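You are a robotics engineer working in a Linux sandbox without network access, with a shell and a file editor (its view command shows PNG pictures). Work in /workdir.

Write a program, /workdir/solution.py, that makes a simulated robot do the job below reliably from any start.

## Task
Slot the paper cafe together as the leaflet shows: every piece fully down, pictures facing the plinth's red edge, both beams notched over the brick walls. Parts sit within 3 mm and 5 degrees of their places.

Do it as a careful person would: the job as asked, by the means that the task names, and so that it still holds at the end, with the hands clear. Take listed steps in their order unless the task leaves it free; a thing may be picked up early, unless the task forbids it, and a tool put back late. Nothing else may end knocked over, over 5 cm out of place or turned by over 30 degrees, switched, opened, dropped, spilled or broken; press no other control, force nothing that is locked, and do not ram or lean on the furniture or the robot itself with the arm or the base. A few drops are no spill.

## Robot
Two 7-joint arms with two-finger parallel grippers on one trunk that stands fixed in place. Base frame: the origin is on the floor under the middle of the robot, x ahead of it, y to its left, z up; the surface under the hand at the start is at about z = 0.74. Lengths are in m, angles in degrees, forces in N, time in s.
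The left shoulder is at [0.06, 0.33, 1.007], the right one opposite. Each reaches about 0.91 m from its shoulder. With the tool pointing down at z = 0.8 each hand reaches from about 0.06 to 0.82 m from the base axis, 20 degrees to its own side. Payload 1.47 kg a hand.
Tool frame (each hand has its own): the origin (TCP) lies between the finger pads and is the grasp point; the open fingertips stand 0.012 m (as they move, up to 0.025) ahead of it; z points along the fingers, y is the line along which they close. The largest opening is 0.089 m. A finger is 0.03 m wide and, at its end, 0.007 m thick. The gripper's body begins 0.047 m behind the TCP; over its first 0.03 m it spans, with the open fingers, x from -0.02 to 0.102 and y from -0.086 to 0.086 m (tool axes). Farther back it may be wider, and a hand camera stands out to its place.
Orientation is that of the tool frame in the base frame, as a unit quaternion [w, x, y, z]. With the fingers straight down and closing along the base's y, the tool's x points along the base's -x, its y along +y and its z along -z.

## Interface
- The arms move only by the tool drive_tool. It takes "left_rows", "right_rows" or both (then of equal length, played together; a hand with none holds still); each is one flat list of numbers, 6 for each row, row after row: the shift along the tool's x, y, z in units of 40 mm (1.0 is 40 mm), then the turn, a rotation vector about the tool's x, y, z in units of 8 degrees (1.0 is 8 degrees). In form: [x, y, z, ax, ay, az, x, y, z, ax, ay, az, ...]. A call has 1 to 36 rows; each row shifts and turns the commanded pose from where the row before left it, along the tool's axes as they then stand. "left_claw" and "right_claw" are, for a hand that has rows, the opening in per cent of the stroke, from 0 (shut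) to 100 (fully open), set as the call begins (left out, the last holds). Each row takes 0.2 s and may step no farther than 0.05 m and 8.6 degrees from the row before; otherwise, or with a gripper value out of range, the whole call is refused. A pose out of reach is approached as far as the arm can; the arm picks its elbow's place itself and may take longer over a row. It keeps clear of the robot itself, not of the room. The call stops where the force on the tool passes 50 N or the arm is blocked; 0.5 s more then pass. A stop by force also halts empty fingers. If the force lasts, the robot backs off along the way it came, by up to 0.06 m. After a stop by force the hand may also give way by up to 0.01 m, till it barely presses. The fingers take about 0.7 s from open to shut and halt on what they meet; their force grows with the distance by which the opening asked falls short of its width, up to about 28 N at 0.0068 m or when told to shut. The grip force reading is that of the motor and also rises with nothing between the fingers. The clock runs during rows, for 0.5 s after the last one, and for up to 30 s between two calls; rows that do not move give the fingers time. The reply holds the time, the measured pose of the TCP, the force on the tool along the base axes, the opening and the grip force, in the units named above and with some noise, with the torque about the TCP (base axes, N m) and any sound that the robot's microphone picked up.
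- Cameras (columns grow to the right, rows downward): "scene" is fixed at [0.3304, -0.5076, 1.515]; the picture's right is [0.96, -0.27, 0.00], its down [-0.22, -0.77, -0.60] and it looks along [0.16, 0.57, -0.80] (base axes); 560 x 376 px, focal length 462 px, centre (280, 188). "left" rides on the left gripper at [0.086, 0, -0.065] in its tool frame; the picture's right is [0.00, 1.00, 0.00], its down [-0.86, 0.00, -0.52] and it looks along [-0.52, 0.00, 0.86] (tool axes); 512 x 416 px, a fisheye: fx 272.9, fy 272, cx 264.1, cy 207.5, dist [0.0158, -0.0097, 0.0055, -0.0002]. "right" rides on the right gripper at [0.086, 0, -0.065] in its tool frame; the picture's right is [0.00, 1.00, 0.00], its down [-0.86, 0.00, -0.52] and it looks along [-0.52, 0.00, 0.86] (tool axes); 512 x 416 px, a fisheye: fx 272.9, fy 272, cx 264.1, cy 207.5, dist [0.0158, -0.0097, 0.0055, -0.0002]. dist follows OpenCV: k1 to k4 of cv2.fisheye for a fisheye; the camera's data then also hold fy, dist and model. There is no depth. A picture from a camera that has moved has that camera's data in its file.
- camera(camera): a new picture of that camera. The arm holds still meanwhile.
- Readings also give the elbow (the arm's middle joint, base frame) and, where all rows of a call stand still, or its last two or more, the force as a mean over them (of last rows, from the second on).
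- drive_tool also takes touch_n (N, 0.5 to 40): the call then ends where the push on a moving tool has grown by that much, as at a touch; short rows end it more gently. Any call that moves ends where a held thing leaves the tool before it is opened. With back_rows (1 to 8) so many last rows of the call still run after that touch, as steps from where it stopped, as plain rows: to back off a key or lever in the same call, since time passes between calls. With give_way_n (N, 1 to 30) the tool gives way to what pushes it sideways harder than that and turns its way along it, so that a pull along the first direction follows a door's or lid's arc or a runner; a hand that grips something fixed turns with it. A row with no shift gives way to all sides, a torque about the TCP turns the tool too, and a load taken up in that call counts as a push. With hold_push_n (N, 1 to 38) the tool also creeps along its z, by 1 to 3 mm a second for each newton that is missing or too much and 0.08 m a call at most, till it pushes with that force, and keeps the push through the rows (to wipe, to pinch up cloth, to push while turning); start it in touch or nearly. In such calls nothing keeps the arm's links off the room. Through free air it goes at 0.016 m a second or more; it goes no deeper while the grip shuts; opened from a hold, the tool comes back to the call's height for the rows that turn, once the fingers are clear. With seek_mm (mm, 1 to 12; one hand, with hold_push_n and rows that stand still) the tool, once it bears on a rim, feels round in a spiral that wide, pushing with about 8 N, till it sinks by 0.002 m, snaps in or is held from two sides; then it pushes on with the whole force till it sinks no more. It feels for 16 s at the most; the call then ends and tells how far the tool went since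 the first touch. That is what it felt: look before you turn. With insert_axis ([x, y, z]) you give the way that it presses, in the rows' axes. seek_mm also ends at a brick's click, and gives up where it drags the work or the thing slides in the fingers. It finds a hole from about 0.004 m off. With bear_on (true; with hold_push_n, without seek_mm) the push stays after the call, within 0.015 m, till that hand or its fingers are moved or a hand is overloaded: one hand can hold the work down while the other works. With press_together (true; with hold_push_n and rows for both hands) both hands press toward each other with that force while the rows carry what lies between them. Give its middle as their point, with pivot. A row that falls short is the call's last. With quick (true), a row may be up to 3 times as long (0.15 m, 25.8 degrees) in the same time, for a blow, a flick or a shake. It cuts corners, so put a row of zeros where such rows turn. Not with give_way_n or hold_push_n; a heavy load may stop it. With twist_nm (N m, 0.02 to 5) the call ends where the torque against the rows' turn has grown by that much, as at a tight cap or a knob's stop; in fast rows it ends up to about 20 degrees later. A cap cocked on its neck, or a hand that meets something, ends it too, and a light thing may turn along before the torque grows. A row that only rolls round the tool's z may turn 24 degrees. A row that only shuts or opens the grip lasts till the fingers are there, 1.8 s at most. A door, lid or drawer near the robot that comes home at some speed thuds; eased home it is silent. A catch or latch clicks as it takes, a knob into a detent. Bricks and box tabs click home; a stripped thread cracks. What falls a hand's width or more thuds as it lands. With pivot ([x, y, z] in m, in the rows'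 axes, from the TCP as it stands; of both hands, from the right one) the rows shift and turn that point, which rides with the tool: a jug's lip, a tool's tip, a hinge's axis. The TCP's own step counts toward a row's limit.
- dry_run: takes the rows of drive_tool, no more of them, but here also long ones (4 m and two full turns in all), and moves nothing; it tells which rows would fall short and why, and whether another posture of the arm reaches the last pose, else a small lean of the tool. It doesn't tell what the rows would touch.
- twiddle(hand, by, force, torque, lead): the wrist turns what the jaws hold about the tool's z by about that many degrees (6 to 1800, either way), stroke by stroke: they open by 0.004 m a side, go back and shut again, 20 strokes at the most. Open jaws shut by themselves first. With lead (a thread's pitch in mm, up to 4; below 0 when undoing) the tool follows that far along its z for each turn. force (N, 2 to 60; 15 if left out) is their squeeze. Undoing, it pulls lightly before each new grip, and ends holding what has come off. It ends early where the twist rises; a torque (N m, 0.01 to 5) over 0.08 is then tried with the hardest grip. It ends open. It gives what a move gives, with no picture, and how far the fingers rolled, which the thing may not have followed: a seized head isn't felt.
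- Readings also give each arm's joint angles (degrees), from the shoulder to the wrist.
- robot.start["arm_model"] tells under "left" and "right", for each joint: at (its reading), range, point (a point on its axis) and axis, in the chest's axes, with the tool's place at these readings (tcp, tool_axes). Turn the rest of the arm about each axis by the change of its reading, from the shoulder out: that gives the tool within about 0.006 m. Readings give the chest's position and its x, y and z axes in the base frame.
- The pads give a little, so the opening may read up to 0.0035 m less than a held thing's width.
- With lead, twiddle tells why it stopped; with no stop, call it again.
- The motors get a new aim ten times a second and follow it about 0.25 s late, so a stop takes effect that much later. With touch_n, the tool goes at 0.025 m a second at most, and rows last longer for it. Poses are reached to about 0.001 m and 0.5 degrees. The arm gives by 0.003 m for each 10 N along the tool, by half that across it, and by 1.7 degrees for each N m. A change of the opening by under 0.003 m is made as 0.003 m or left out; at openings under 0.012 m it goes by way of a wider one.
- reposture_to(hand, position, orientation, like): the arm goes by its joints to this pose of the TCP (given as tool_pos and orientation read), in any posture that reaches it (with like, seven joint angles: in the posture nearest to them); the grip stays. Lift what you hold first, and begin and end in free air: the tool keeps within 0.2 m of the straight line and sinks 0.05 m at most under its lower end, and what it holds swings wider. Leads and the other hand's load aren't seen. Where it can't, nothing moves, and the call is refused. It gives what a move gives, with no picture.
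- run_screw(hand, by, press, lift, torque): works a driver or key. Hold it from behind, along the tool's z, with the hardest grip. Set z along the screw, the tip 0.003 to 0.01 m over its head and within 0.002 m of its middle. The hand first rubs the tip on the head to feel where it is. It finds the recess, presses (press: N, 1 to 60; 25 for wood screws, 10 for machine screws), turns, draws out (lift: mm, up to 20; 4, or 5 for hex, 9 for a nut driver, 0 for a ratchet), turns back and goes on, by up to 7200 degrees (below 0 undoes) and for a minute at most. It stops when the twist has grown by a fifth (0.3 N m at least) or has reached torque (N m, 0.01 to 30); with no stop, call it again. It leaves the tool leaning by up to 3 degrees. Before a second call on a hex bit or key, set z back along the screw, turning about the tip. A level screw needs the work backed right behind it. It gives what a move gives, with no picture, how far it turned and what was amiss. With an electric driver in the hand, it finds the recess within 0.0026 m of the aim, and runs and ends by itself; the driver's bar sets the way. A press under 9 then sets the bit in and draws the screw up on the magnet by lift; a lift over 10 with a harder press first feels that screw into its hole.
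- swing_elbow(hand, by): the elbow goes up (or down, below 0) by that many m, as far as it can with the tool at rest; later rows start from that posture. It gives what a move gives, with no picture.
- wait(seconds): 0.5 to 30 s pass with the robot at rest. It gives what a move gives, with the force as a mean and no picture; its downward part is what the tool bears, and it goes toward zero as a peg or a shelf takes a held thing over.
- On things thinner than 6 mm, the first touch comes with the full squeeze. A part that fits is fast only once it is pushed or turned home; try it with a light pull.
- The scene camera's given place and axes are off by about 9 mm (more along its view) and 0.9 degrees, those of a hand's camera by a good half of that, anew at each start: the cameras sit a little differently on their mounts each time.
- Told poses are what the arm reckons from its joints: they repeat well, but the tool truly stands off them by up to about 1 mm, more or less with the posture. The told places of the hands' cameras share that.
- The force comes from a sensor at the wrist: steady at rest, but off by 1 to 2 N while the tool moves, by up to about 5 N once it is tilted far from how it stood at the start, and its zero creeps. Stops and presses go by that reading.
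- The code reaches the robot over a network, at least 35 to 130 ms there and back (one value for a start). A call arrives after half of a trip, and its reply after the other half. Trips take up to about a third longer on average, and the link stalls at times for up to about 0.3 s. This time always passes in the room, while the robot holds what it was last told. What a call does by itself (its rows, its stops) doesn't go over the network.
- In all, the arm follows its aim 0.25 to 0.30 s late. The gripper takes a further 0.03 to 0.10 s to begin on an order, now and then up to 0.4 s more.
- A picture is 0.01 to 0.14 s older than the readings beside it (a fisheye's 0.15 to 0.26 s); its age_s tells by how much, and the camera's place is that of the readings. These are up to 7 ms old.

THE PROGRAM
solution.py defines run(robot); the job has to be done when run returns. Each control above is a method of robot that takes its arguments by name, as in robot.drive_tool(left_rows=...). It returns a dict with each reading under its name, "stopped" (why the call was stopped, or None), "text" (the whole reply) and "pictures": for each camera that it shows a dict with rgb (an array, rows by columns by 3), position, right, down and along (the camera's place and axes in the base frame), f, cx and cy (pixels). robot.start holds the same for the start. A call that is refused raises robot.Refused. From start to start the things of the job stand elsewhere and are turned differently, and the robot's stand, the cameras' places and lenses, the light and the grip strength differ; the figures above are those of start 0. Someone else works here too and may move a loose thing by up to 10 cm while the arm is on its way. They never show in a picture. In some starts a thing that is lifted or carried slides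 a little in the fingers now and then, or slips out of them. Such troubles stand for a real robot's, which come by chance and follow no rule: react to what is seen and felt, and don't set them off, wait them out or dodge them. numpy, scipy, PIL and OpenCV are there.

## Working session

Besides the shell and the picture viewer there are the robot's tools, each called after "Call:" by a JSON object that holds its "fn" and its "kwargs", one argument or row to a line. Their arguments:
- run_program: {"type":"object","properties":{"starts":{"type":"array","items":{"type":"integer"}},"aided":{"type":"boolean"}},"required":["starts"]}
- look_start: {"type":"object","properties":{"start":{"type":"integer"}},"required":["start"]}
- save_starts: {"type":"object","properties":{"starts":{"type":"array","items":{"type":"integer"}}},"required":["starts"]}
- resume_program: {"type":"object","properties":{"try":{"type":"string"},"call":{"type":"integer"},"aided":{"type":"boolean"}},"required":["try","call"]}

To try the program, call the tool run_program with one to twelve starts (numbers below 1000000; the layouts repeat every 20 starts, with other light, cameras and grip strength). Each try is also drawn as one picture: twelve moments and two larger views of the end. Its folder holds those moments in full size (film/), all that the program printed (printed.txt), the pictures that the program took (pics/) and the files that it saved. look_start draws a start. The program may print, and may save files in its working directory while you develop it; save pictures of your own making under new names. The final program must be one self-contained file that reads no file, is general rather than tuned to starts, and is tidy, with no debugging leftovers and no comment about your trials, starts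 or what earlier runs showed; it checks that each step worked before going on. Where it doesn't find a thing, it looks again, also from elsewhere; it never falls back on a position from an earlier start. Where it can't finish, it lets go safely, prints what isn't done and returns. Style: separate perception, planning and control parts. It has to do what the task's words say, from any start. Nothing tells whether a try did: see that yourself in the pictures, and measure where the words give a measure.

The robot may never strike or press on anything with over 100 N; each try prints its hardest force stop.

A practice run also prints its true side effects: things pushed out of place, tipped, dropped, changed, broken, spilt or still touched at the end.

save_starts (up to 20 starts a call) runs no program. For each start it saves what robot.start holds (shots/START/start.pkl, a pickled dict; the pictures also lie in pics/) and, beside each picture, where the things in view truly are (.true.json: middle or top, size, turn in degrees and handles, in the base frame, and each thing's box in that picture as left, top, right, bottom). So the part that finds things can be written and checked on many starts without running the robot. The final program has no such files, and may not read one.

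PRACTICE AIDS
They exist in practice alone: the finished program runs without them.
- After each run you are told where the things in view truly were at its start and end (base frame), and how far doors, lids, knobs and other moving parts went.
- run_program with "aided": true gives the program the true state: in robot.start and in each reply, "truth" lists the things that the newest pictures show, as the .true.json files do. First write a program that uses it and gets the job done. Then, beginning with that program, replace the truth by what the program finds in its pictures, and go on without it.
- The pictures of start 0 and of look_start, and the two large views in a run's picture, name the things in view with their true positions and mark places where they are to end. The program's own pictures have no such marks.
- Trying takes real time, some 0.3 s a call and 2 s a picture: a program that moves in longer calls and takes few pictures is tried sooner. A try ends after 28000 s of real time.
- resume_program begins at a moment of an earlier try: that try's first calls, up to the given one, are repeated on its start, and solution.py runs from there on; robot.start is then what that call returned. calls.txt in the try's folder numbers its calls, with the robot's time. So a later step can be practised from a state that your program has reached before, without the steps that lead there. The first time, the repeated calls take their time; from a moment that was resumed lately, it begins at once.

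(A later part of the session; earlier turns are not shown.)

```bash
cd /workdir; cat src/6_job.py
```

```text
# ---------------------------------------------------------------------------------------------
# The job
# ---------------------------------------------------------------------------------------------

ATTEMPTS, FRONT = 16, unit(np.array([-1, 0, 0.85]))
PLINTH_PLAY, CAMERA_PLAY = np.array([2, 2, 1, 0.2, 0.2, 0.3]), np.array([8, 8, 8, 1.5, 1.5, 1.5])
CALIBRATION_POSES = [  # x, y, z, yaw and pitch of the left tool; the right one's are their mirror image
    (-70, 90, 130, 10, -20), (10, 0, 150, 25, 0), (-90, 10, 120, 85, 0), (20, 20, 120, 95, 0),
    (-20, 60, 100, 110, 22), (-30, -20, 120, 135, -18), (-30, 90, 130, 170, 0), (-10, 0, 120, 200, 15)]


def face_sides(art, pose):
    """Directions to look at a piece from: before its print, somewhat from above and from the robot's side."""
    normals = [pose[:3, 2], -pose[:3, 2]] if art.both_sides else [pose[:3, 2]]
    return unit(np.array(normals) + (-0.25, 0, 0.7))


class Builder:
    def __init__(self, robot):
        self.robot, self.scene = robot, Scene()
        self.planner, self.kit_swatch = Planner(self.scene), kit_swatch(self.scene.kit)
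        readings = dict(robot.start)
        self.arms = left, right = Arm(robot, 'left', readings), Arm(robot, 'right', readings)
        left.other, right.other = right, left

    # Getting about

    def travel(self, arm, goal, gap=None):
        """Takes a free way to a goal. Fingers open widely only once they are there."""
        on_the_way = arm.gap if gap is None or gap > arm.gap + 8 else gap
        for way in itertools.islice(self.planner.routes(arm, goal, on_the_way), 5):
            if arm.can_follow(way):
                try:
                    arm.drive(way, 30 if arm.held else 45, gap if on_the_way == gap else None)
                except Shortfall:
                    return False
                if gap not in (None, on_the_way):
                    arm.set_gap(gap)
                return True
        return False

    def go(self, arm, goal, gap=None):
        if not self.travel(arm, goal, gap):
            self.park(arm)
            if not self.travel(arm, goal, gap):
                raise Setback(f'the {arm.name} arm finds no free way')

    def park(self, arm, make_room=True):
        """Takes an arm home, and unwinds it if its joints have drifted."""
        if apart(arm.pose, arm.home)[0] > 20 and not self.travel(arm, arm.home):
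            if make_room:
                self.park(arm.other, False)
            if not self.travel(arm, arm.home):
                arm.rise()
                arm.unfold()
        if arm.wound_up():
            arm.unfold()

    # Looking

    def look(self, arm, sought=None):
        """A picture, set against the scene without the sought piece. It also keeps track of the plinth."""
        view = arm.view()
        kit = fit_plinth(view, np.eye(4), PLINTH_PLAY, 3)
        self.settle_view(arm, view, kit, sought)
        if view.plinth_missing and kit is None:
            kit = fit_plinth(view, find_kit(self.kit_swatch, [view], np.eye(4), 130, 25).pose, PLINTH_PLAY * 2, 4)
            if kit is not None and apart(kit, np.eye(4))[0] > 3:
                self.settle_view(arm, view, kit, sought)
                arm.other.kit = arm.other.kit @ nudge(six_of(kit) * (1, 1, 0, 0, 0, 1))
                raise Setback('the board has been moved')
        return view

    def settle_view(self, arm, view, kit, sought):
        if kit is not None:
            view.pose = inv(kit) @ view.pose
            arm.kit = arm.kit @ nudge(six_of(kit) * (1, 1, 1, 0, 0, 1))
        hands = [solid for each in self.arms for solid in moved(each.pose, hand_solids(each.gap), 1.5)]
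        view.expect(self.scene.drawn(sought), hands)

    def observe(self, arm, sought, points, faces, distance, gap=FULL_GAP, near=None, earlier=()):
        """Moves the camera to where it sees the points well, and looks."""
        cameras, gap = [view.pose[:3, 3] for view in earlier], None if arm.held else gap
        for _ in range(2):
            for goal in self.planner.viewpoints(arm, points, faces, distance, gap or arm.gap, near, cameras, sought):
                if sum(apart(goal, arm.pose)) < 0.1 and arm.gap > (gap or 0) - 3 or self.travel(arm, goal, gap):
                    return self.look(arm, sought)
            self.park(arm, False)
        raise Setback(f'the {arm.name} camera finds no place to look from')

    def observe_piece(self, arm, piece, pose, nearest=150, **options):
        nearest = max(nearest, 1.2 * piece.art.width)
        faces = options.pop('faces', face_sides(piece.art, pose))
        points = carry(pose, piece.art.rough.points[::3])
        return self.observe(arm, piece, points, faces, (nearest, nearest + 100), **options)

    def locate_kit(self):
        """Finds the kit roughly, in the first pictures or else from other lookouts."""
        def pictures():
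            yield from self.robot.start['pictures'].values()
            yield self.robot.camera(camera='scene')['pictures']['scene']
            for arm, ahead in itertools.product(self.arms, (0, 150)):
                arm.drive([shift(ahead, -arm.side * 200, 30) @ arm.home @ spin(y=-15, z=arm.side * 25)])
                yield self.robot.camera(camera=arm.name)['pictures'][arm.name]
                arm.drive([arm.home])

        table = frame((500, 0, 740 - TABLE_TOP))
        for picture in pictures():
            found = find_kit(self.kit_swatch, [View(picture)], table, 260, 180)
            if found.sure(0):
                for arm in self.arms:
                    arm.kit = found.pose
                return
        raise Setback('the plinth is nowhere to be seen')

    def calibrate(self, arm):
        """Learns from views of the plinth how the camera sits on the hand, and where the kit is."""
        sightings, told = [], arm.mount
        for number, (x, y, z, yaw, pitch) in enumerate(2 * CALIBRATION_POSES):
            if number >= len(CALIBRATION_POSES) and len(sightings) >= 7:
                break
            goal = frame((x, arm.side * y, z + 30 * (number // len(CALIBRATION_POSES))), (0, 0, arm.side * yaw)) @ spin(y=pitch) @ DOWN
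            if not self.travel(arm, within_reach(arm.shoulder, goal), RELEASE_GAP):
                continue
            view = arm.view()
            rough = find_kit(self.kit_swatch, [view], np.eye(4), *((8, 1) if sightings else (130, 25)))
            kit = fit_plinth(view, rough.pose, CAMERA_PLAY, 5)
            if kit is not None and rough.sure(0):
                view.pose = inv(kit) @ view.pose
                sightings.append((arm.measured(), inv(view.pose)))
                arm.mount, arm.kit = calibrate(told, arm.kit @ nudge(six_of(kit) * (1, 1, 0, 0, 0, 1)), sightings)
        if len(sightings) < 5:
            raise Setback(f'the {arm.name} camera does not see the plinth well enough')

    def survey(self):
        """Finds the pieces in the rails, and any others wherever they are."""
        for arm in self.arms:
            self.park(arm.other)
            self.calibrate(arm)
            arm.other.kit = arm.other.kit if arm.side < 0 else arm.kit
        views = []
        while len(views) < 8 and self.scene.missing():
            for arm in self.arms[::-1]:
                self.park(arm.other)
                for ahead in (True, False):
                    rails = [(x, y, half) for x, y, half in RAILS if y * arm.side >= 0 and (x > 0) == ahead]
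                    points = np.array([(x, y + along, 10) for x, y, half in rails for along in np.linspace(-half, half, 9)])
                    views.append(self.observe(arm, None, points, [FRONT], (220, 300), earlier=views[:-3]))
            self.identify(views)
        for piece in self.scene.missing():
            self.attempt(self.search, piece)
        self.scene.unsurveyed = []

    def identify(self, views):
        """Tells which piece stands where in the rails, the largest first."""
        for piece in sorted(self.scene.missing(), key=lambda piece: -len(piece.art.points)):
            found = Finder(piece.art, views).in_rails(moved(np.eye(4), self.scene.piece_solids(), 2))
            if found.sure():
                piece.pose = found.pose
        left, right = self.brick_walls()
        if left.pose is not None and right.pose is not None and left.pose[1, 3] < right.pose[1, 3]:
            left.pose, right.pose = right.pose, left.pose

    def brick_walls(self):
        return [piece for piece in self.scene.pieces if 'brick' in piece.name]

    def search(self, piece):
        """Looks for a piece that may lie anyhow: where it was last known, then all over the board."""
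        art, known = piece.art, self.scene.unsurveyed
        slots = [each.slot for each in self.scene.pieces if each.art.tab]
        supports = moved(np.eye(4), self.scene.solids(), -0.3)
        sides = unit(COMPASS + 0.85 * UP)
        patches = sorted(vector(*combinations((-70, 100), (-250, 0, 250)), 0), key=lambda p: norm(p - piece.last_seen))
        try:
            for around in [piece.last_seen * (1, 1, 0), *patches]:
                arm = min(self.free_arms(), key=lambda arm: norm(arm.shoulder - around))
                height = 125 if art.width > 100 else max(art.width, art.height)
                self.scene.unsurveyed = known + moved(frame(around), [box((-110, 110), (-110, 110), (0, height))])
                self.park(arm.other)
                views, area = [], around + vector(*combinations((-70, 0, 70), (-70, 0, 70)), 10)
                for _ in range(4):
                    views.append(self.observe(arm, piece, area, sides, (230, 310), earlier=views))
                    views[-1].depth *= views[-1].familiar
                found = Finder(art, views, supports, slots).anywhere(around, 130)
                if found.gain < 0.05:
                    continue
                piece.pose, self.scene.unsurveyed = found.pose, known
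                faces = unit(np.array([found.pose[:3, 2], -found.pose[:3, 2]]) + 0.5 * UP)
                for _ in range(2):
                    views.append(self.observe_piece(arm, piece, found.pose, faces=faces, earlier=views[4:]))
                    views[-1].depth *= views[-1].familiar
                found = Finder(art, views, supports, slots).anywhere((found.pose @ art.centre)[:3, 3], 60)
                piece.pose = found.pose if found.sure(0.6) else None
                if piece.pose is not None:
                    return
        finally:
            self.scene.unsurveyed = known
        piece.attempts += ATTEMPTS // 3
        raise Setback('it is nowhere to be seen')

    def measure_grip(self, arm, near=None):
        """Has the other camera see how the piece lies in the hand: it may have slid down. Returns that view."""
        piece, pose, pinched = arm.held, arm.load, arm.width > 2 * THICKNESS
        own = self.look(arm)
        faces = face_sides(piece.art, pose) if near is None else np.array([pose[:3, 2], -pose[:3, 2]])
        pads = frame((arm.grip @ shift(z=fingertip(arm.width) - 5))[:3, 3] * (1, 1, 0))
        down, views = across(-UP, pose[:3, 2]), [own] if pinched else []
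        for _ in range(3):
            guesses = frame(np.arange(0, 1 if pinched else 30, 4)[:, None] * down) @ arm.load
            views.append(self.observe_piece(arm.other, piece, guesses[len(guesses) // 4], 170, faces=faces, near=near,
                                            earlier=views[pinched:]))
            doubt = (6, 6, 3, 8, 8, 8) if pinched else (4, 4, 0, 0, 0, 6)
            found = Finder(piece.art, views).near(guesses, doubt, pads)
            if found.sure(0.05, 0.6 - 0.07 * len(views)):
                arm.grip = inv(found.pose) @ arm.pose
                return views[-1]
        raise Setback('it cannot be made out in the hand')

    @staticmethod
    def check(piece, views):
        """Sights a piece at its seat: fully down, unless the pictures fit clearly better otherwise."""
        finder, seat = Finder(piece.art, views), piece.nearest_seat()
        down = finder.near(seat, (1 if piece.art.tab else 6, 0, 0, 3, 0, 0), np.eye(4))
        free = finder.near([down.pose, seat @ shift(y=4)], (2, 3, 0, 3, 0, 4), np.eye(4))
        return down if down.gain > free.gain - 0.04 * free.cover else free

    def examine(self, piece, observer):
        """Sees how a piece stands in its seat. Anything amiss is seen from two sides before it is believed."""
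        seat, views = piece.nearest_seat(), []
        while len(views) < 3:
            views.append(self.observe_piece(observer, piece, seat, 170, earlier=views))
            found = self.check(piece, views)
            if found.sure():
                piece.pose = found.pose
                if len(views) > 1 or piece.seated():
                    return
        piece.lose(seat)
        raise Setback('it is not in its seat')

    # Handling

    def free_arms(self):
        return [arm for arm in self.arms if not arm.held]

    def choose_grasp(self, piece, arms):
        choice = self.planner.grasp(arms, piece, piece.pose, whim=0.3 * (piece.attempts - 1))
        if choice is None:
            piece.lose(piece.pose)
            raise Setback('no hand can get at it')
        return choice

    def look_before_taking(self, arm, piece, grasp):
        """Makes sure that a piece still stands in its rail, and sees exactly where."""
        place, views = piece.upright(), []
        while len(views) < 2:
            views.append(self.observe_piece(arm, piece, place, 130, gap=grasp.gap, earlier=views,
                                            near=backed_off(place @ grasp.tool, grasp.bite)))
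            found = Finder(piece.art, views).near(place, (12, 0, 4, 5, 0, 0), np.eye(4))
            if found.sure():
                piece.pose = found.pose
                return
        piece.lose(place)
        raise Setback('it is no longer where it stood')

    def take(self, piece):
        """Closes a hand on a piece, and returns that arm."""
        arm, grasp = self.choose_grasp(piece, self.free_arms())
        self.park(arm.other)
        if piece.in_rail():
            self.look_before_taking(arm, piece, grasp)
            arm, grasp = self.choose_grasp(piece, [arm])
        pose, tool, upright = piece.pose, piece.pose @ grasp.tool, piece.upright() @ grasp.tool
        before = backed_off(tool, grasp.bite)
        self.go(arm, before, grasp.gap)
        if self.close_in(arm, tool, grasp):
            if apart(tool, upright)[1] > 0.5 and not grasp.pitch:
                arm.drive([upright @ inv(tool) @ arm.pose], 5)
            if arm.close_on(piece, grasp.grip, grasp.width):
                return arm
        piece.lose(pose)
        arm.set_gap(grasp.gap)
        arm.drive([before], 10)
        raise Setback('the fingers missed it')

    @staticmethod
    def close_in(arm, tool, grasp):
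        """Brings the open fingers round a piece, gently. Returns whether they got there."""
        if grasp.width > THICKNESS:
            advance = fingertip(grasp.width) - fingertip(grasp.gap)
            touched = arm.drive([tool @ shift(z=-7), tool @ shift(z=advance + 2)], (4, 1.3), touch=4, pressing=True)
            depth = (inv(tool) @ arm.pose)[2, 3] + grasp.bite - advance
            if touched and advance > 1.2:
                arm.step_by((0.7 - advance) * tool[:3, 2], 2, pressing=True)
            return depth > 0.5
        touched = arm.drive([tool], 2 if grasp.pitch else 5, touch=6)
        if touched and apart(tool, arm.pose)[0] > max(2, grasp.bite / 3):
            return False
        if grasp.pitch:
            arm.drive(list(scoop(arm.pose, grasp)), 6)
        return True

    def fetch(self, piece):
        self.take(piece).step_by((0, 0, LIFT), 10)

    def reseat(self, piece):
        """Brings a piece home that rides high or askew in its seat."""
        seat, arm = piece.nearest_seat(), self.take(piece)
        arm.lower(seat, [shift(y=max((inv(seat) @ arm.load)[1, 3], 1)), shift(y=-4)], 1.3, 7)
        self.let_go(arm, seat)

    def let_go(self, arm, seat):
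        """Releases a seated piece, and has the other camera see how it stands."""
        piece = arm.held
        piece.pose = seat
        arm.release(RELEASE_GAP)
        arm.step_by((0, 0, TAB_DEPTH + HOVER), 15)
        self.examine(piece, arm if arm.other.held else arm.other)

    def place(self, arm, seat):
        """Carries the held piece over its seat, sees how it hangs, and puts it in."""
        piece, hover = arm.held, shift(z=arm.held.depth + HOVER) @ seat
        tops = None if piece.art.tab else self.wall_tops(arm.other, seat)
        if apart(hover, arm.load)[0] > 30:
            self.park(arm.other)
        self.go(arm, hover @ arm.grip)
        self.measure_grip(arm)
        if not (arm.insert(seat) if piece.art.tab else arm.straddle(seat, tops)):
            arm.step_by((0, 0, (hover - arm.load)[2, 3]), 10)
            raise Setback('it does not go in')
        self.let_go(arm, seat)

    def wall_tops(self, observer, seat):
        """Sees how far the brick walls' tops stand off along a beam's seat, beginning at the beam's right end."""
        tops = []
        for wall in sorted(self.brick_walls(), key=lambda wall: -(inv(seat) @ wall.seat)[0, 3]):
            self.examine(wall, observer)
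            top = shift(y=wall.art.height - NOTCH_DEPTH)
            tops.append((wall.pose @ top - wall.nearest_seat() @ top)[:3, 3] @ seat[:3, 0])
        return tops

    def hand_over(self, giver):
        """Passes a piece to the other hand, which takes it in a way that can seat it."""
        taker, piece = giver.other, giver.held
        self.park(taker)
        for gives, takes in itertools.islice(self.planner.meetings(giver, taker), 15):
            if taker.can_follow([takes @ shift(z=-50), takes]) and self.travel(giver, gives):
                break
        else:
            self.set_down(giver)
            raise Setback('the hands cannot meet')
        self.measure_grip(giver, near=takes @ shift(z=-50))
        pose, grasps = giver.load, self.planner.takeovers(taker, piece, giver.grip, giver.gap)
        cost = grasps.cost + strain(taker.shoulder, pose @ grasps.tool) + apart(takes, pose @ grasps.tool)[1] / 40
        for i in np.argsort(cost)[:min(np.isfinite(cost).sum(), 6)]:
            grasp = pick_out(grasps, i)
            if self.travel(taker, backed_off(pose @ grasp.tool, grasp.bite), GRASP_GAP + 6):
                break
        else:
            raise Setback('the other hand cannot get at it')
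        before = taker.pose
        if not (self.close_in(taker, pose @ grasp.tool, grasp) and taker.close_on(piece, grasp.grip, THICKNESS)):
            taker.drive([before], 10, GRASP_GAP + 6)
            raise Setback('the other hand missed it')
        giver.release(min(giver.gap + 12, FULL_GAP))
        giver.step_by(-50 * giver.pose[:3, 2], 15)

    def set_down(self, arm):
        """Lowers the held piece onto a free part of the board until it touches, and lets go."""
        for _ in range(2):
            goals = resting_places(arm)
            free = self.planner.room(arm, goals, hand_solids(arm.gap + 12) + load_solids(arm)).min(-1) > 0
            if any(self.travel(arm, goal) for goal in goals[free & np.isfinite(strain(arm.shoulder, goals))]):
                break
            self.park(arm)
        arm.step_by((0, 0, TABLE_TOP - arm.pose[2, 3]), 4, touch=4, pressing=True)
        arm.held.lose(arm.load)
        arm.release(min(arm.gap + 12, FULL_GAP))
        arm.step_by((0, 0, 80), 20)

    # The order of work

    def advance(self, piece):
        """Takes the next step that brings a piece towards its seat."""
        holder = next((arm for arm in self.arms if arm.held is piece), None)
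        if holder:
            (cost,), (seat,) = self.planner.seating(holder, piece, holder.grip[None], -1.5)
            if np.isfinite(cost):
                self.place(holder, seat)
            else:
                self.hand_over(holder)
        elif piece.pose is None:
            self.search(piece)
        elif piece.in_slot():
            self.reseat(piece)
        else:
            self.fetch(piece)

    def attempt(self, step, piece):
        piece.attempts += 1
        try:
            step(piece)
        except (Setback, self.robot.Refused) as reason:
            print(f'{piece.name}: {reason}')

    def needs_work(self, piece):
        borne = piece.art.tab or all(wall.seated() for wall in self.brick_walls())
        return borne and not piece.seated() and piece.attempts < ATTEMPTS

    def inspect(self):
        """Looks the cafe over once more, in case later steps have disturbed anything."""
        views, points = [], vector(*combinations((-50, 10, 60), (-70, 0, 70), (20, 90)))
        for arm in self.arms:
            self.park(arm.other)
            views.append(self.observe(arm, None, points, [unit(np.array([-1, 0.35 * arm.side, 0.6]))], (230, 300)))
        for piece in list(filter(Piece.seated, self.scene.pieces)):
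            for view in views:
                view.expect(self.scene.drawn(piece), moved(view.pose @ inv(arm.mount), hand_solids(FULL_GAP), 6))
            found = self.check(piece, views)
            if found.cover > 0.15 and not (found.sure() and piece.near_seat(found.pose, 2.2, 4.5)):
                self.attempt(lambda piece: self.examine(piece, arm), piece)

    def build(self):
        for arm in sorted(self.arms, key=lambda arm: arm.read('joint angles')[6]):
            arm.unfold()
        self.locate_kit()
        self.survey()
        for last_round in (False, True):
            while piece := next(filter(self.needs_work, self.scene.pieces), None):
                self.attempt(self.advance, piece)
                for arm in self.arms:
                    if arm.held and arm.held.attempts >= ATTEMPTS:
                        self.set_down(arm)
            if not last_round:
                self.inspect()

    def finish(self):
        """Empties the hands, takes them clear and tells what is left undone."""
        for arm in self.arms:
            try:
                if arm.held:
                    self.set_down(arm)
                self.park(arm)
            except (Setback, self.robot.Refused) as reason:
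                print(f'The {arm.name} hand may not be clear: {reason}')
        undone = [piece.name for piece in self.scene.pieces if not piece.near_seat(piece.pose, 3, 5)]
        print('Not in place: ' + ', '.join(undone) if undone else 'The cafe is built.')


def run(robot):
    builder = Builder(robot)
    try:
        builder.build()
    except (Setback, robot.Refused) as reason:
        print(f'Cannot go on: {reason}')
    builder.finish()
```

```bash
cd /workdir; cat src/1_geometry.py src/2_kit.py | cut -c1-260
```

```text
"""Slots the paper cafe together with two arms.

Lengths are in mm and angles in degrees. A pose is a 4x4 matrix; most functions also take stacks of them.
Unless named otherwise, poses are in the kit's frame: the origin is the middle of the plinth's top,
x points away from the red edge and z points up. In a piece's own frame the origin is the middle of
its foot, x points to the right of its picture, y up the picture and z out of it.

Parts: geometry, the kit, perception, planning, control, the job.
"""
import itertools
from collections import namedtuple

import cv2
import numpy as np
from numpy.linalg import inv, norm
from scipy.optimize import least_squares
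from scipy.spatial.transform import Rotation

RANDOM = np.random.default_rng(0)


# ---------------------------------------------------------------------------------------------
# Geometry
# ---------------------------------------------------------------------------------------------

def vector(*parts):
    return np.stack(np.broadcast_arrays(*parts), -1).astype(float)


def unit(v):
    return v / (norm(v, axis=-1, keepdims=True) + 1e-12)


def frame(position=(0, 0, 0), turn=(0, 0, 0)):
    """Pose from a position and a rotation vector."""
    position, turn = np.broadcast_arrays(position, turn)
    pose = np.zeros(position.shape[:-1] + (4, 4))
    matrices = Rotation.from_rotvec(np.radians(turn).reshape(-1, 3)).as_matrix()
    pose[..., :3, :3] = matrices.reshape(position.shape[:-1] + (3, 3))
    pose[..., :3, 3] = position
    pose[..., 3, 3] = 1
    return pose


def shift(x=0, y=0, z=0):
    return frame(vector(x, y, z))


def spin(x=0, y=0, z=0):
    return frame(turn=vector(x, y, z))


def nudge(six):
    return frame(six[..., :3], six[..., 3:])


def six_of(pose):
    """Position and rotation vector of a pose: the inverse of nudge."""
    turn = Rotation.from_matrix(pose[..., :3, :3].reshape(-1, 3, 3)).as_rotvec(degrees=True)
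    return np.concatenate([pose[..., :3, 3], turn.reshape(pose.shape[:-2] + (3,))], -1)


def apart(a, b):
    """Distance and angle between poses."""
    six = six_of(inv(a) @ b)
    return norm(six[..., :3], axis=-1), norm(six[..., 3:], axis=-1)


def carry(pose, points):
    return np.asarray(points) @ np.swapaxes(pose[..., :3, :3], -1, -2) + pose[..., None, :3, 3]


def combinations(*values):
    return np.array(list(itertools.product(*values)), float).T


DOWN, UP = spin(y=180), np.array([0, 0, 1.0])
COMPASS = spin(z=np.arange(0, 360, 30))[:, :3, 0]

Solid = namedtuple('Solid', 'pose half paint', defaults=[None])


def box(x, y, z, paint=None):
    """Solid that spans three ranges. Its paint is a colour or a function of points in the solid."""
    low, high = np.sort([x, y, z], axis=1).T
    return Solid(frame((low + high) / 2), (high - low) / 2, paint)


def moved(pose, solids, grown=0):
    return [Solid(pose @ solid.pose, solid.half + grown, solid.paint) for solid in solids]


def gaps(poses, movers, obstacles, far=40):
    """Separation (pose, mover, obstacle) between boxes by their separating axes, capped at far."""
    a, half_a = poses[:, None] @ np.array([s.pose for s in movers]), np.array([s.half for s in movers])
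    b, half_b = np.array([s.pose for s in obstacles]), np.array([s.half for s in obstacles])
    extent_a = (abs(a[..., :3, :3]) @ half_a[:, :, None])[..., 0]
    extent_b = (abs(b[:, :3, :3]) @ half_b[:, :, None])[..., 0]
    between = a[:, :, None, :3, 3] - b[:, :3, 3]
    result = np.minimum((abs(between) - extent_a[:, :, None] - extent_b).max(-1), far)
    n, i, j = np.nonzero(result < far)
    axes_a, axes_b = np.swapaxes(a[n, i, :3, :3], 1, 2), np.swapaxes(b[j, :3, :3], 1, 2)
    crossed = np.cross(axes_a[:, :, None], axes_b[:, None]).reshape(-1, 9, 3)
    crossed = np.where(norm(crossed, axis=-1, keepdims=True) > 1e-3, unit(crossed), axes_a[:, :1])
    axes = np.concatenate([axes_a, axes_b, crossed], 1)
    spans = (abs(axes @ between[n, i, j, :, None]) - abs(axes @ a[n, i, :3, :3]) @ half_a[i, :, None]
             - abs(axes @ b[j, :3, :3]) @ half_b[j, :, None])
    result[n, i, j] = np.minimum(spans.max((1, 2)), far)
    return result


def strike(solid, origins, rays):
    """Where rays enter a solid: the distance (infinite for a miss) and the point in the solid's frame."""
    axes = solid.pose[:3, :3]
    start, along = (origins - solid.pose[:3, 3]) @ axes, rays @ axes + 1e-9
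    middle, spread = -start / along, solid.half / abs(along)
    enter, leave = (middle - spread).max(-1), (middle + spread).min(-1)
    return np.where((enter < leave) & (enter > 0), enter, np.inf), start + enter[..., None] * along


# ---------------------------------------------------------------------------------------------
# The kit: what the pieces look like, where the leaflet puts them, and the board that holds them
# ---------------------------------------------------------------------------------------------

WHITE, GREY, BLACK, CREAM = (176, 168, 151), (146, 146, 141), (38, 36, 33), (172, 155, 116)
RED, PINK, PLUM, YELLOW, ORANGE = (140, 45, 41), (172, 98, 108), (140, 66, 82), (172, 135, 41), (135, 62, 38)
GREEN, TEAL, BLUE, SKY = (62, 99, 50), (40, 90, 82), (52, 71, 110), (122, 146, 158)
BROWN, TAN, UMBER, BRICK = (92, 55, 38), (118, 82, 46), (56, 40, 32), (140, 68, 36)
KRAFT, MAT, TILE, SAND = (160, 132, 90), (51, 67, 84), (198, 184, 154), (152, 126, 84)

THICKNESS, TAB_DEPTH, NOTCH_DEPTH, SQUARE = 3, 12, 10, 15
BOARD_TOP, TABLE_TOP = -16, -27
RAILS = [(x, side * 222, 98) for x in (-110, -45, 30, 120) for side in (1, -1)] + [(127, 0, 80)]
STANDING = spin(z=-90) @ spin(x=90)


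def rect(colour, left, right, bottom, top):
    return colour, [(left, bottom), (right, bottom), (right, top), (left, top)]


def oval(colour, x, y, across, up=None):
    angles = np.radians(np.arange(0, 360, 15))
    return colour, vector(x + across * np.cos(angles), y + (up or across) * np.sin(angles))


def mug(colour, x, y):
    return colour, [(x - 4.5, y), (x + 4.5, y), (x + 3.4, y + 1.5), (x + 4.4, y + 9.5), (x - 4.4, y + 9.5),
                    (x - 3.4, y + 1.5)]


def mirrored(points):
    return [(-x, y) for x, y in points]


def symmetric(right_half):
    return right_half + mirrored(right_half[::-1])


def notch(x, mouth, floor):
    lead = (mouth + floor) / 2
    return [(x + 4.5, mouth), (x + 2, lead), (x + 2, floor), (x - 2, floor), (x - 2, lead), (x - 4.5, mouth)]


class Artwork:
    """A cutout's outline and print as a picture, and weighted samples of it for matching."""
    SCALE = 4

    def __init__(self, tab, outline, shapes, both_sides=False):
        self.tab, self.both_sides = tab, both_sides
        self.width, self.height = 2 * max(abs(x) for x, _ in outline), max(y for _, y in outline)
        if tab:
            outline = [(1.5 - tab / 2, 0), (tab / 2 - 1.5, 0), (tab / 2, 2), (tab / 2, TAB_DEPTH), *outline,
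                       (-tab / 2, TAB_DEPTH), (-tab / 2, 2)]
        size = int(self.height * self.SCALE) + 1, int(self.width * self.SCALE) + 1
        self.picture, self.mask = np.full(size + (3,), WHITE, np.uint8), np.zeros(size, np.uint8)
        for canvas, layers in ((self.picture, shapes), (self.mask, [(1, outline)])):
            for colour, points in layers:
                corners = np.round(np.add(points, (self.width / 2, 0)) * self.SCALE).astype(np.int32)
                cv2.fillPoly(canvas, [corners], colour)
        rows, columns = np.nonzero(self.mask)
        self.points = vector(columns / self.SCALE - self.width / 2, rows / self.SCALE, 0)
        self.centre, self.balance = shift(y=self.height / 2), self.points.mean(0, keepdims=True)
        faces = (-THICKNESS / 2, THICKNESS / 2)
        self.solids = [box((-self.width / 2, self.width / 2), (TAB_DEPTH * bool(tab), self.height), faces)]
        if tab:
            self.solids.append(box((-tab / 2, tab / 2), (0, TAB_DEPTH), faces))
        self.drawn = box((-self.width / 2, self.width / 2), (0, self.height), faces, self.paint)
        self.rough, self.fine = self.swatch(140, 2.0, 0, 0), self.swatch(1300, 0.6, 3, 1.5)
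        contour = cv2.findContours(self.mask, cv2.RETR_EXTERNAL, cv2.CHAIN_APPROX_NONE)[0][0][:, 0] / self.SCALE
        contour = contour[::len(contour) // 40]
        self.rim = np.r_[vector(contour[:, 0] - self.width / 2, contour[:, 1], 0), self.rough.points[::8]]

    def paint(self, points):
        rows, columns = ((points[:, 1::-1] + (self.height / 2, self.width / 2)) * self.SCALE).astype(int).T
        printed = (abs(points[:, 2]) if self.both_sides else points[:, 2]) > THICKNESS / 2 - 0.01
        colours = np.where(printed[:, None], self.picture[rows, columns], KRAFT)
        return np.where(self.mask[rows, columns, None], colours, np.nan)

    def swatch(self, count, blur, edge_bias, margin):
        """Samples that crowd round the print's edges. Those in the margin lie just outside the cutout."""
        pad = round(margin * self.SCALE)
        mask, picture = np.pad(self.mask, pad), np.pad(self.picture, ((pad, pad), (pad, pad), (0, 0)), 'edge')
        picture = cv2.GaussianBlur(np.float32(picture), (0, 0), blur * self.SCALE)
        contrast = cv2.morphologyEx(mask * (picture.mean(-1) + 100), cv2.MORPH_GRADIENT, np.ones((7, 7)))
        rows, columns = np.nonzero(cv2.dilate(mask, np.ones((2 * pad + 1, 2 * pad + 1))))
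        odds = np.cumsum(1 + edge_bias * np.minimum(contrast[rows, columns] / 60, 1))
        chosen = np.searchsorted(odds, (np.arange(count) + RANDOM.random(count)) * odds[-1] / count)
        rows, columns = rows[chosen], columns[chosen]
        front = picture[rows, columns]
        back = front if self.both_sides else np.broadcast_to(KRAFT, front.shape)
        points = vector(columns - pad, rows - pad, 0) / self.SCALE - (self.width / 2, 0, 0)
        return Swatch(points, np.float32([back, front]), mask[rows, columns] > 0, THICKNESS / 2, blur > 1)


Swatch = namedtuple('Swatch', 'points colours inside relief soft')


def chair(colour, facing):
    turned = list if facing > 0 else mirrored
    outline = [(12.3, 12), (12.6, 35), (3, 36), (-2, 40), (-2.2, 54), (-12.3, 54), (-12.3, 12)]
    bars = [(-11, -3, 37, 52.7), (-11, -7.8, 12, 37), (7.8, 10.8, 12, 29), (-11, 12, 28.3, 34), (-8, 8, 17.8, 20.2)]
    return Artwork(16, turned(outline)[::facing], [(colour, turned(rect(colour, *bar)[1])) for bar in bars]
                   + [rect(BROWN, -3.5, 3.5, 12, 13.2)])


def brick_wall():
    courses = [(row, 12 + 8 * row) for row in range(13)]
    return Artwork(80, symmetric([(60, 12), (60, 112), *notch(40, 112, 102)]), [
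        rect(CREAM, -60, 60, 12, 112),
        *(rect(BRICK, x + 0.6, x + 15.4, y + 0.4, y + 7.2) for row, y in courses
          for x in range(-64 - row % 2 * 8, 64, 16)),
        rect(WHITE, -22.2, 22.2, 37.5, 74), oval(WHITE, 0, 74, 22.2), rect(SKY, -20.2, 20.2, 39.5, 74),
        oval(SKY, 0, 74, 20.2), rect(WHITE, -0.8, 0.8, 39, 95), rect(WHITE, -21, 21, 65.8, 67.4)], True)


def cafe_pieces():
    """The pieces in the leaflet's order, each with its place on the plinth."""
    beam = [*notch(80, 0, NOTCH_DEPTH)[::-1], (91, 0), (91, 27)]
    flags = (RED, YELLOW, TEAL, PINK, RED, YELLOW, RED, PINK, TEAL, YELLOW, RED)
    blooms = ((-13.2, 33), (-4.4, 35), (4.6, 32), (13, 33.8))
    espresso = Artwork(34, symmetric([(25.5, 12), (25.5, 61), (19.5, 66), (18.5, 72)]), [
        rect(RED, -24.4, 24.4, 12, 61.6), rect(GREY, -20, 20, 47.6, 58.6), rect(BLACK, -17, 17, 18, 44),
        rect(GREY, -20, 20, 14.6, 18), oval(WHITE, 0, 53.2, 3.7),
        *(oval(BLACK, x, 53.2, 2.2) for x in (-14, -8, 8, 14)), *(mug(WHITE, x, 18.6) for x in (-9, 8.4)),
        *(rect(GREY, x - 4.4, x + 4.4, 36.4, 44) for x in (-8.7, 8.7)),
        *(mug(YELLOW, x, 61.6) for x in (-14, -1, 12))])
    dresser = Artwork(40, symmetric([(26.5, 12), (26.5, 79)]), [
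        rect(BROWN, -25.3, 25.3, 12, 77.4), rect(CREAM, -21, 21, 56.4, 73), rect(CREAM, -21, 21, 37.4, 54),
        rect(TAN, -21, -1.8, 14.6, 33.4), rect(TAN, 1.8, 21, 14.6, 33.4),
        mug(RED, -14, 56.6), mug(TEAL, 0, 56.6), mug(PINK, 13.4, 56.6),
        *(rect(UMBER, x - 4.4, x + 4.4, 37.4, 48.4) for x in (-13.5, 0.4, 13.4))])
    counter = Artwork(56, [(38, 12), (38, 34), (40, 36), (40, 41), (33, 44), (31.5, 53.5), (11, 53.5), (9, 45),
                           (2, 42), (-5, 44), (-9, 52), (-18, 59), (-27, 53), (-32, 44), (-40, 41), (-40, 36),
                           (-38, 34), (-38, 12)], [
        oval(GREY, -18.3, 40, 12, 15), rect(PINK, -26.4, -10, 41, 48), rect(GREY, 11.8, 31.2, 40, 52),
        rect(BLACK, 14.6, 28.2, 47, 50.4), rect(TEAL, -36.7, 36.7, 12, 36), rect(BROWN, -39.4, 39.4, 36, 40)])
    plant = Artwork(14.5, symmetric([(11, 12), (13.8, 30), (12, 37), (15.5, 52), (15, 58), (6, 61), (1, 65)]), [
        (GREEN, symmetric([(4.5, 31), (10, 39), (14, 49), (14.3, 56), (9, 56), (7, 59.5), (3, 59), (1, 63.5)])),
        (ORANGE, symmetric([(9.5, 12), (11, 28), (12.3, 28), (12.3, 31.5)]))])
    table = Artwork(20, symmetric([(14.5, 12), (18.5, 19), (16.5, 39), (13, 43), (12.5, 49.5)]), [
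        rect(BLACK, -13, 13, 11.6, 14), rect(BLACK, -1.7, 1.7, 14, 19), (YELLOW, symmetric([(17.2, 19), (15.5, 38)])),
        *(oval(CREAM, x, y, 1.1) for x in (-10.2, -3.4, 3.4, 10.2) for y in (24, 32)),
        rect(UMBER, -11.5, -2.5, 47, 48), rect(UMBER, 2.5, 11.5, 47, 48)])
    flowers = Artwork(28, symmetric([(19.5, 12), (19.5, 35), (17, 38.7), (4, 40)]), [
        *(oval(GREEN, x, 25.8, 4.8, 4.2) for x, _ in blooms), rect(PLUM, -18, 18, 12, 23),
        *(oval(PINK, x, y, 4.4) for x, y in blooms), *(oval(YELLOW, x, y, 1.4) for x, y in blooms)])
    chalkboard = Artwork(22, symmetric([(15.5, 12), (12, 48.5)]), [
        (BROWN, symmetric([(14.3, 12), (11, 47)])), (BLACK, symmetric([(14, 14), (11.2, 44.5)])),
        mug(WHITE, -0.7, 30.5), *(rect(GREY, -8.2, x, y, y + 1.2) for x, y in ((6, 17), (4.4, 21), (3.4, 25)))])
    striped = Artwork(100, symmetric([(74, 12), (74, 112)]), [
        *(rect(CREAM, x, x + 4.8, 40, 112) for x in range(-75, 75, 10)), rect(TAN, -74, 74, 12, 40),
        *(rect(colour, x - size, x + size, 97 - size, 93 + size) for x in (-44, 44)
          for colour, size in ((UMBER, 13), (WHITE, 11.2))),
        rect(TEAL, -50.5, -40, 88.5, 100.5), rect(RED, 37.5, 48, 88.5, 100.5),
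        oval(UMBER, 0, 96, 10), oval(WHITE, 0, 96, 8.4)])
    bunting = Artwork(0, symmetric(beam), [
        rect(SKY, -91, 91, 0, 27),
        *((colour, [(x - 6, 23.2), (x + 6, 23.2), (x, 6)]) for colour, x in zip(flags, range(-70, 71, 14)))], True)
    awning = Artwork(0, symmetric(beam + [(28.5, 27), (22, 33), (12, 36.8), (4, 38)]), [
        *(rect(RED, x, x + 9.8, 0, 27) for x in range(-95, 95, 20)), oval(UMBER, 0, 22, 29, 15)])
    bricks, tabbed, notched = brick_wall(), -TAB_DEPTH, 100 - 2 * NOTCH_DEPTH
    return [Piece(name, art, frame((x, y, z), (0, 0, yaw)) @ STANDING) for name, art, x, y, z, yaw in (
        ('espresso machine', espresso, 36, 36, tabbed, 0), ('dresser', dresser, 36, -34, tabbed, 0),
        ('pot plant', plant, 9, -52, tabbed, 0), ('counter', counter, 9, 20, tabbed, 0),
        ('blue chair', chair(BLUE, -1), -19, -37, tabbed, 0), ('round table', table, -19, -2, tabbed, 0),
        ('red chair', chair(RED, 1), -19, 33, tabbed, 0),
        ('flower box', flowers, -52, 50, tabbed, 0), ('chalkboard', chalkboard, -52, -54, tabbed, 0),
        ('striped wall', striped, 64, 0, tabbed, 0),
        ('left brick wall', bricks, 0, 80, tabbed, 90), ('right brick wall', bricks, 0, -80, tabbed, -90),
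        ('bunting beam', bunting, 40, 0, notched, 0), ('awning beam', awning, -40, 0, notched, 0))]


class Piece:
    """A cutout: its seat, its pose (None while that is unknown) and where it was last known to be."""

    def __init__(self, name, art, seat):
        self.name, self.art, self.seat = name, art, seat
        self.seats = [seat, seat @ spin(y=180)] if art.both_sides else [seat]
        self.depth = TAB_DEPTH if art.tab else 2 * NOTCH_DEPTH
        self.slot = moved(seat, [box((-art.tab / 2, art.tab / 2), (0, TAB_DEPTH + 2), (-2, 2))])[0]
        self.pose, self.last_seen, self.attempts = None, seat[:3, 3], 0

    def lose(self, pose):
        self.pose, self.last_seen = None, (pose @ self.art.centre)[:3, 3]

    def nearest_seat(self):
        return min(self.seats, key=lambda seat: apart(seat, self.pose)[1])

    def near_seat(self, pose, distance, angle):
        """Whether, at a pose, both ends of its foot are so near their places and it is turned by less than the angle."""
        if pose is None:
            return False
        ends = shift(np.array([-0.5, 0.5]) * self.art.width)
        off, turned = apart(np.array(self.seats)[:, None] @ ends, pose @ ends)
        return ((off < distance) & (turned < angle)).all(-1).any()

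    def in_slot(self):
        return self.near_seat(self.pose, 7, 9)

    def seated(self):
        """Fully down in its place. The lean that a slot then allows is within the job's limits."""
        return self.near_seat(self.pose, 2.2, 4.5)

    def in_rail(self):
        x, y, z = self.pose[:3, 3]
        standing = self.pose[2, 1] > 0.98 and abs(self.pose[0, 2]) > 0.98 and abs(z - BOARD_TOP) < 3
        return standing and any(abs(x - rail_x) < 5 and abs(y - rail_y) < half for rail_x, rail_y, half in RAILS)

    def upright(self):
        """Its pose without the slight lean that the play of a rail or a slot allows."""
        normal, rim = self.pose[:3, 2], carry(self.pose, self.art.rim)
        lean, foot = np.degrees(np.arcsin(np.clip(normal[2], -1, 1))), rim[rim[:, 2].argmin()]
        return frame(foot, unit(np.cross(UP, normal)) * lean * (abs(lean) < 9)) @ frame(-foot) @ self.pose


def kit_solids(pieces):
    """The plinth, the board with its rails and brackets, and the table."""
    def floor(points):
        light = np.floor(points[:, :2] / SQUARE).sum(-1, keepdims=True) % 2 == 0
        colours = np.where(points[:, :1] < -66, RED, np.where(light, TILE, SAND))
        colours[points[:, 2] < 7.99] = UMBER
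        colours[distance_to([piece.slot for piece in pieces], points * (1, 1, 0)) < 0] = BLACK
        return colours

    solids = [box((-75, 75), (-92, 92), (BOARD_TOP, 0), floor),
              box((-140, 150), (-325, 325), (BOARD_TOP - 1, BOARD_TOP), MAT),
              box((-145, 155), (-330, 330), (TABLE_TOP, BOARD_TOP - 0.1), KRAFT)]
    for (x, y, half), side in itertools.product(RAILS, (1, -1)):
        solids.append(box((x + 2 * side, x + 8 * side), (y - half, y + half), (BOARD_TOP, -5), KRAFT))
    for x, y in itertools.product((1, -1), (1, -1)):
        solids.append(box((58 * x, 81 * x), (75 * y, 98 * y), (BOARD_TOP, -8), KRAFT))
    return solids


TABLE = box((-600, 600), (-700, 700), (TABLE_TOP - 40, TABLE_TOP))
LEAFLET = box((235, 600), (-400, 400), (TABLE_TOP, 250))
```

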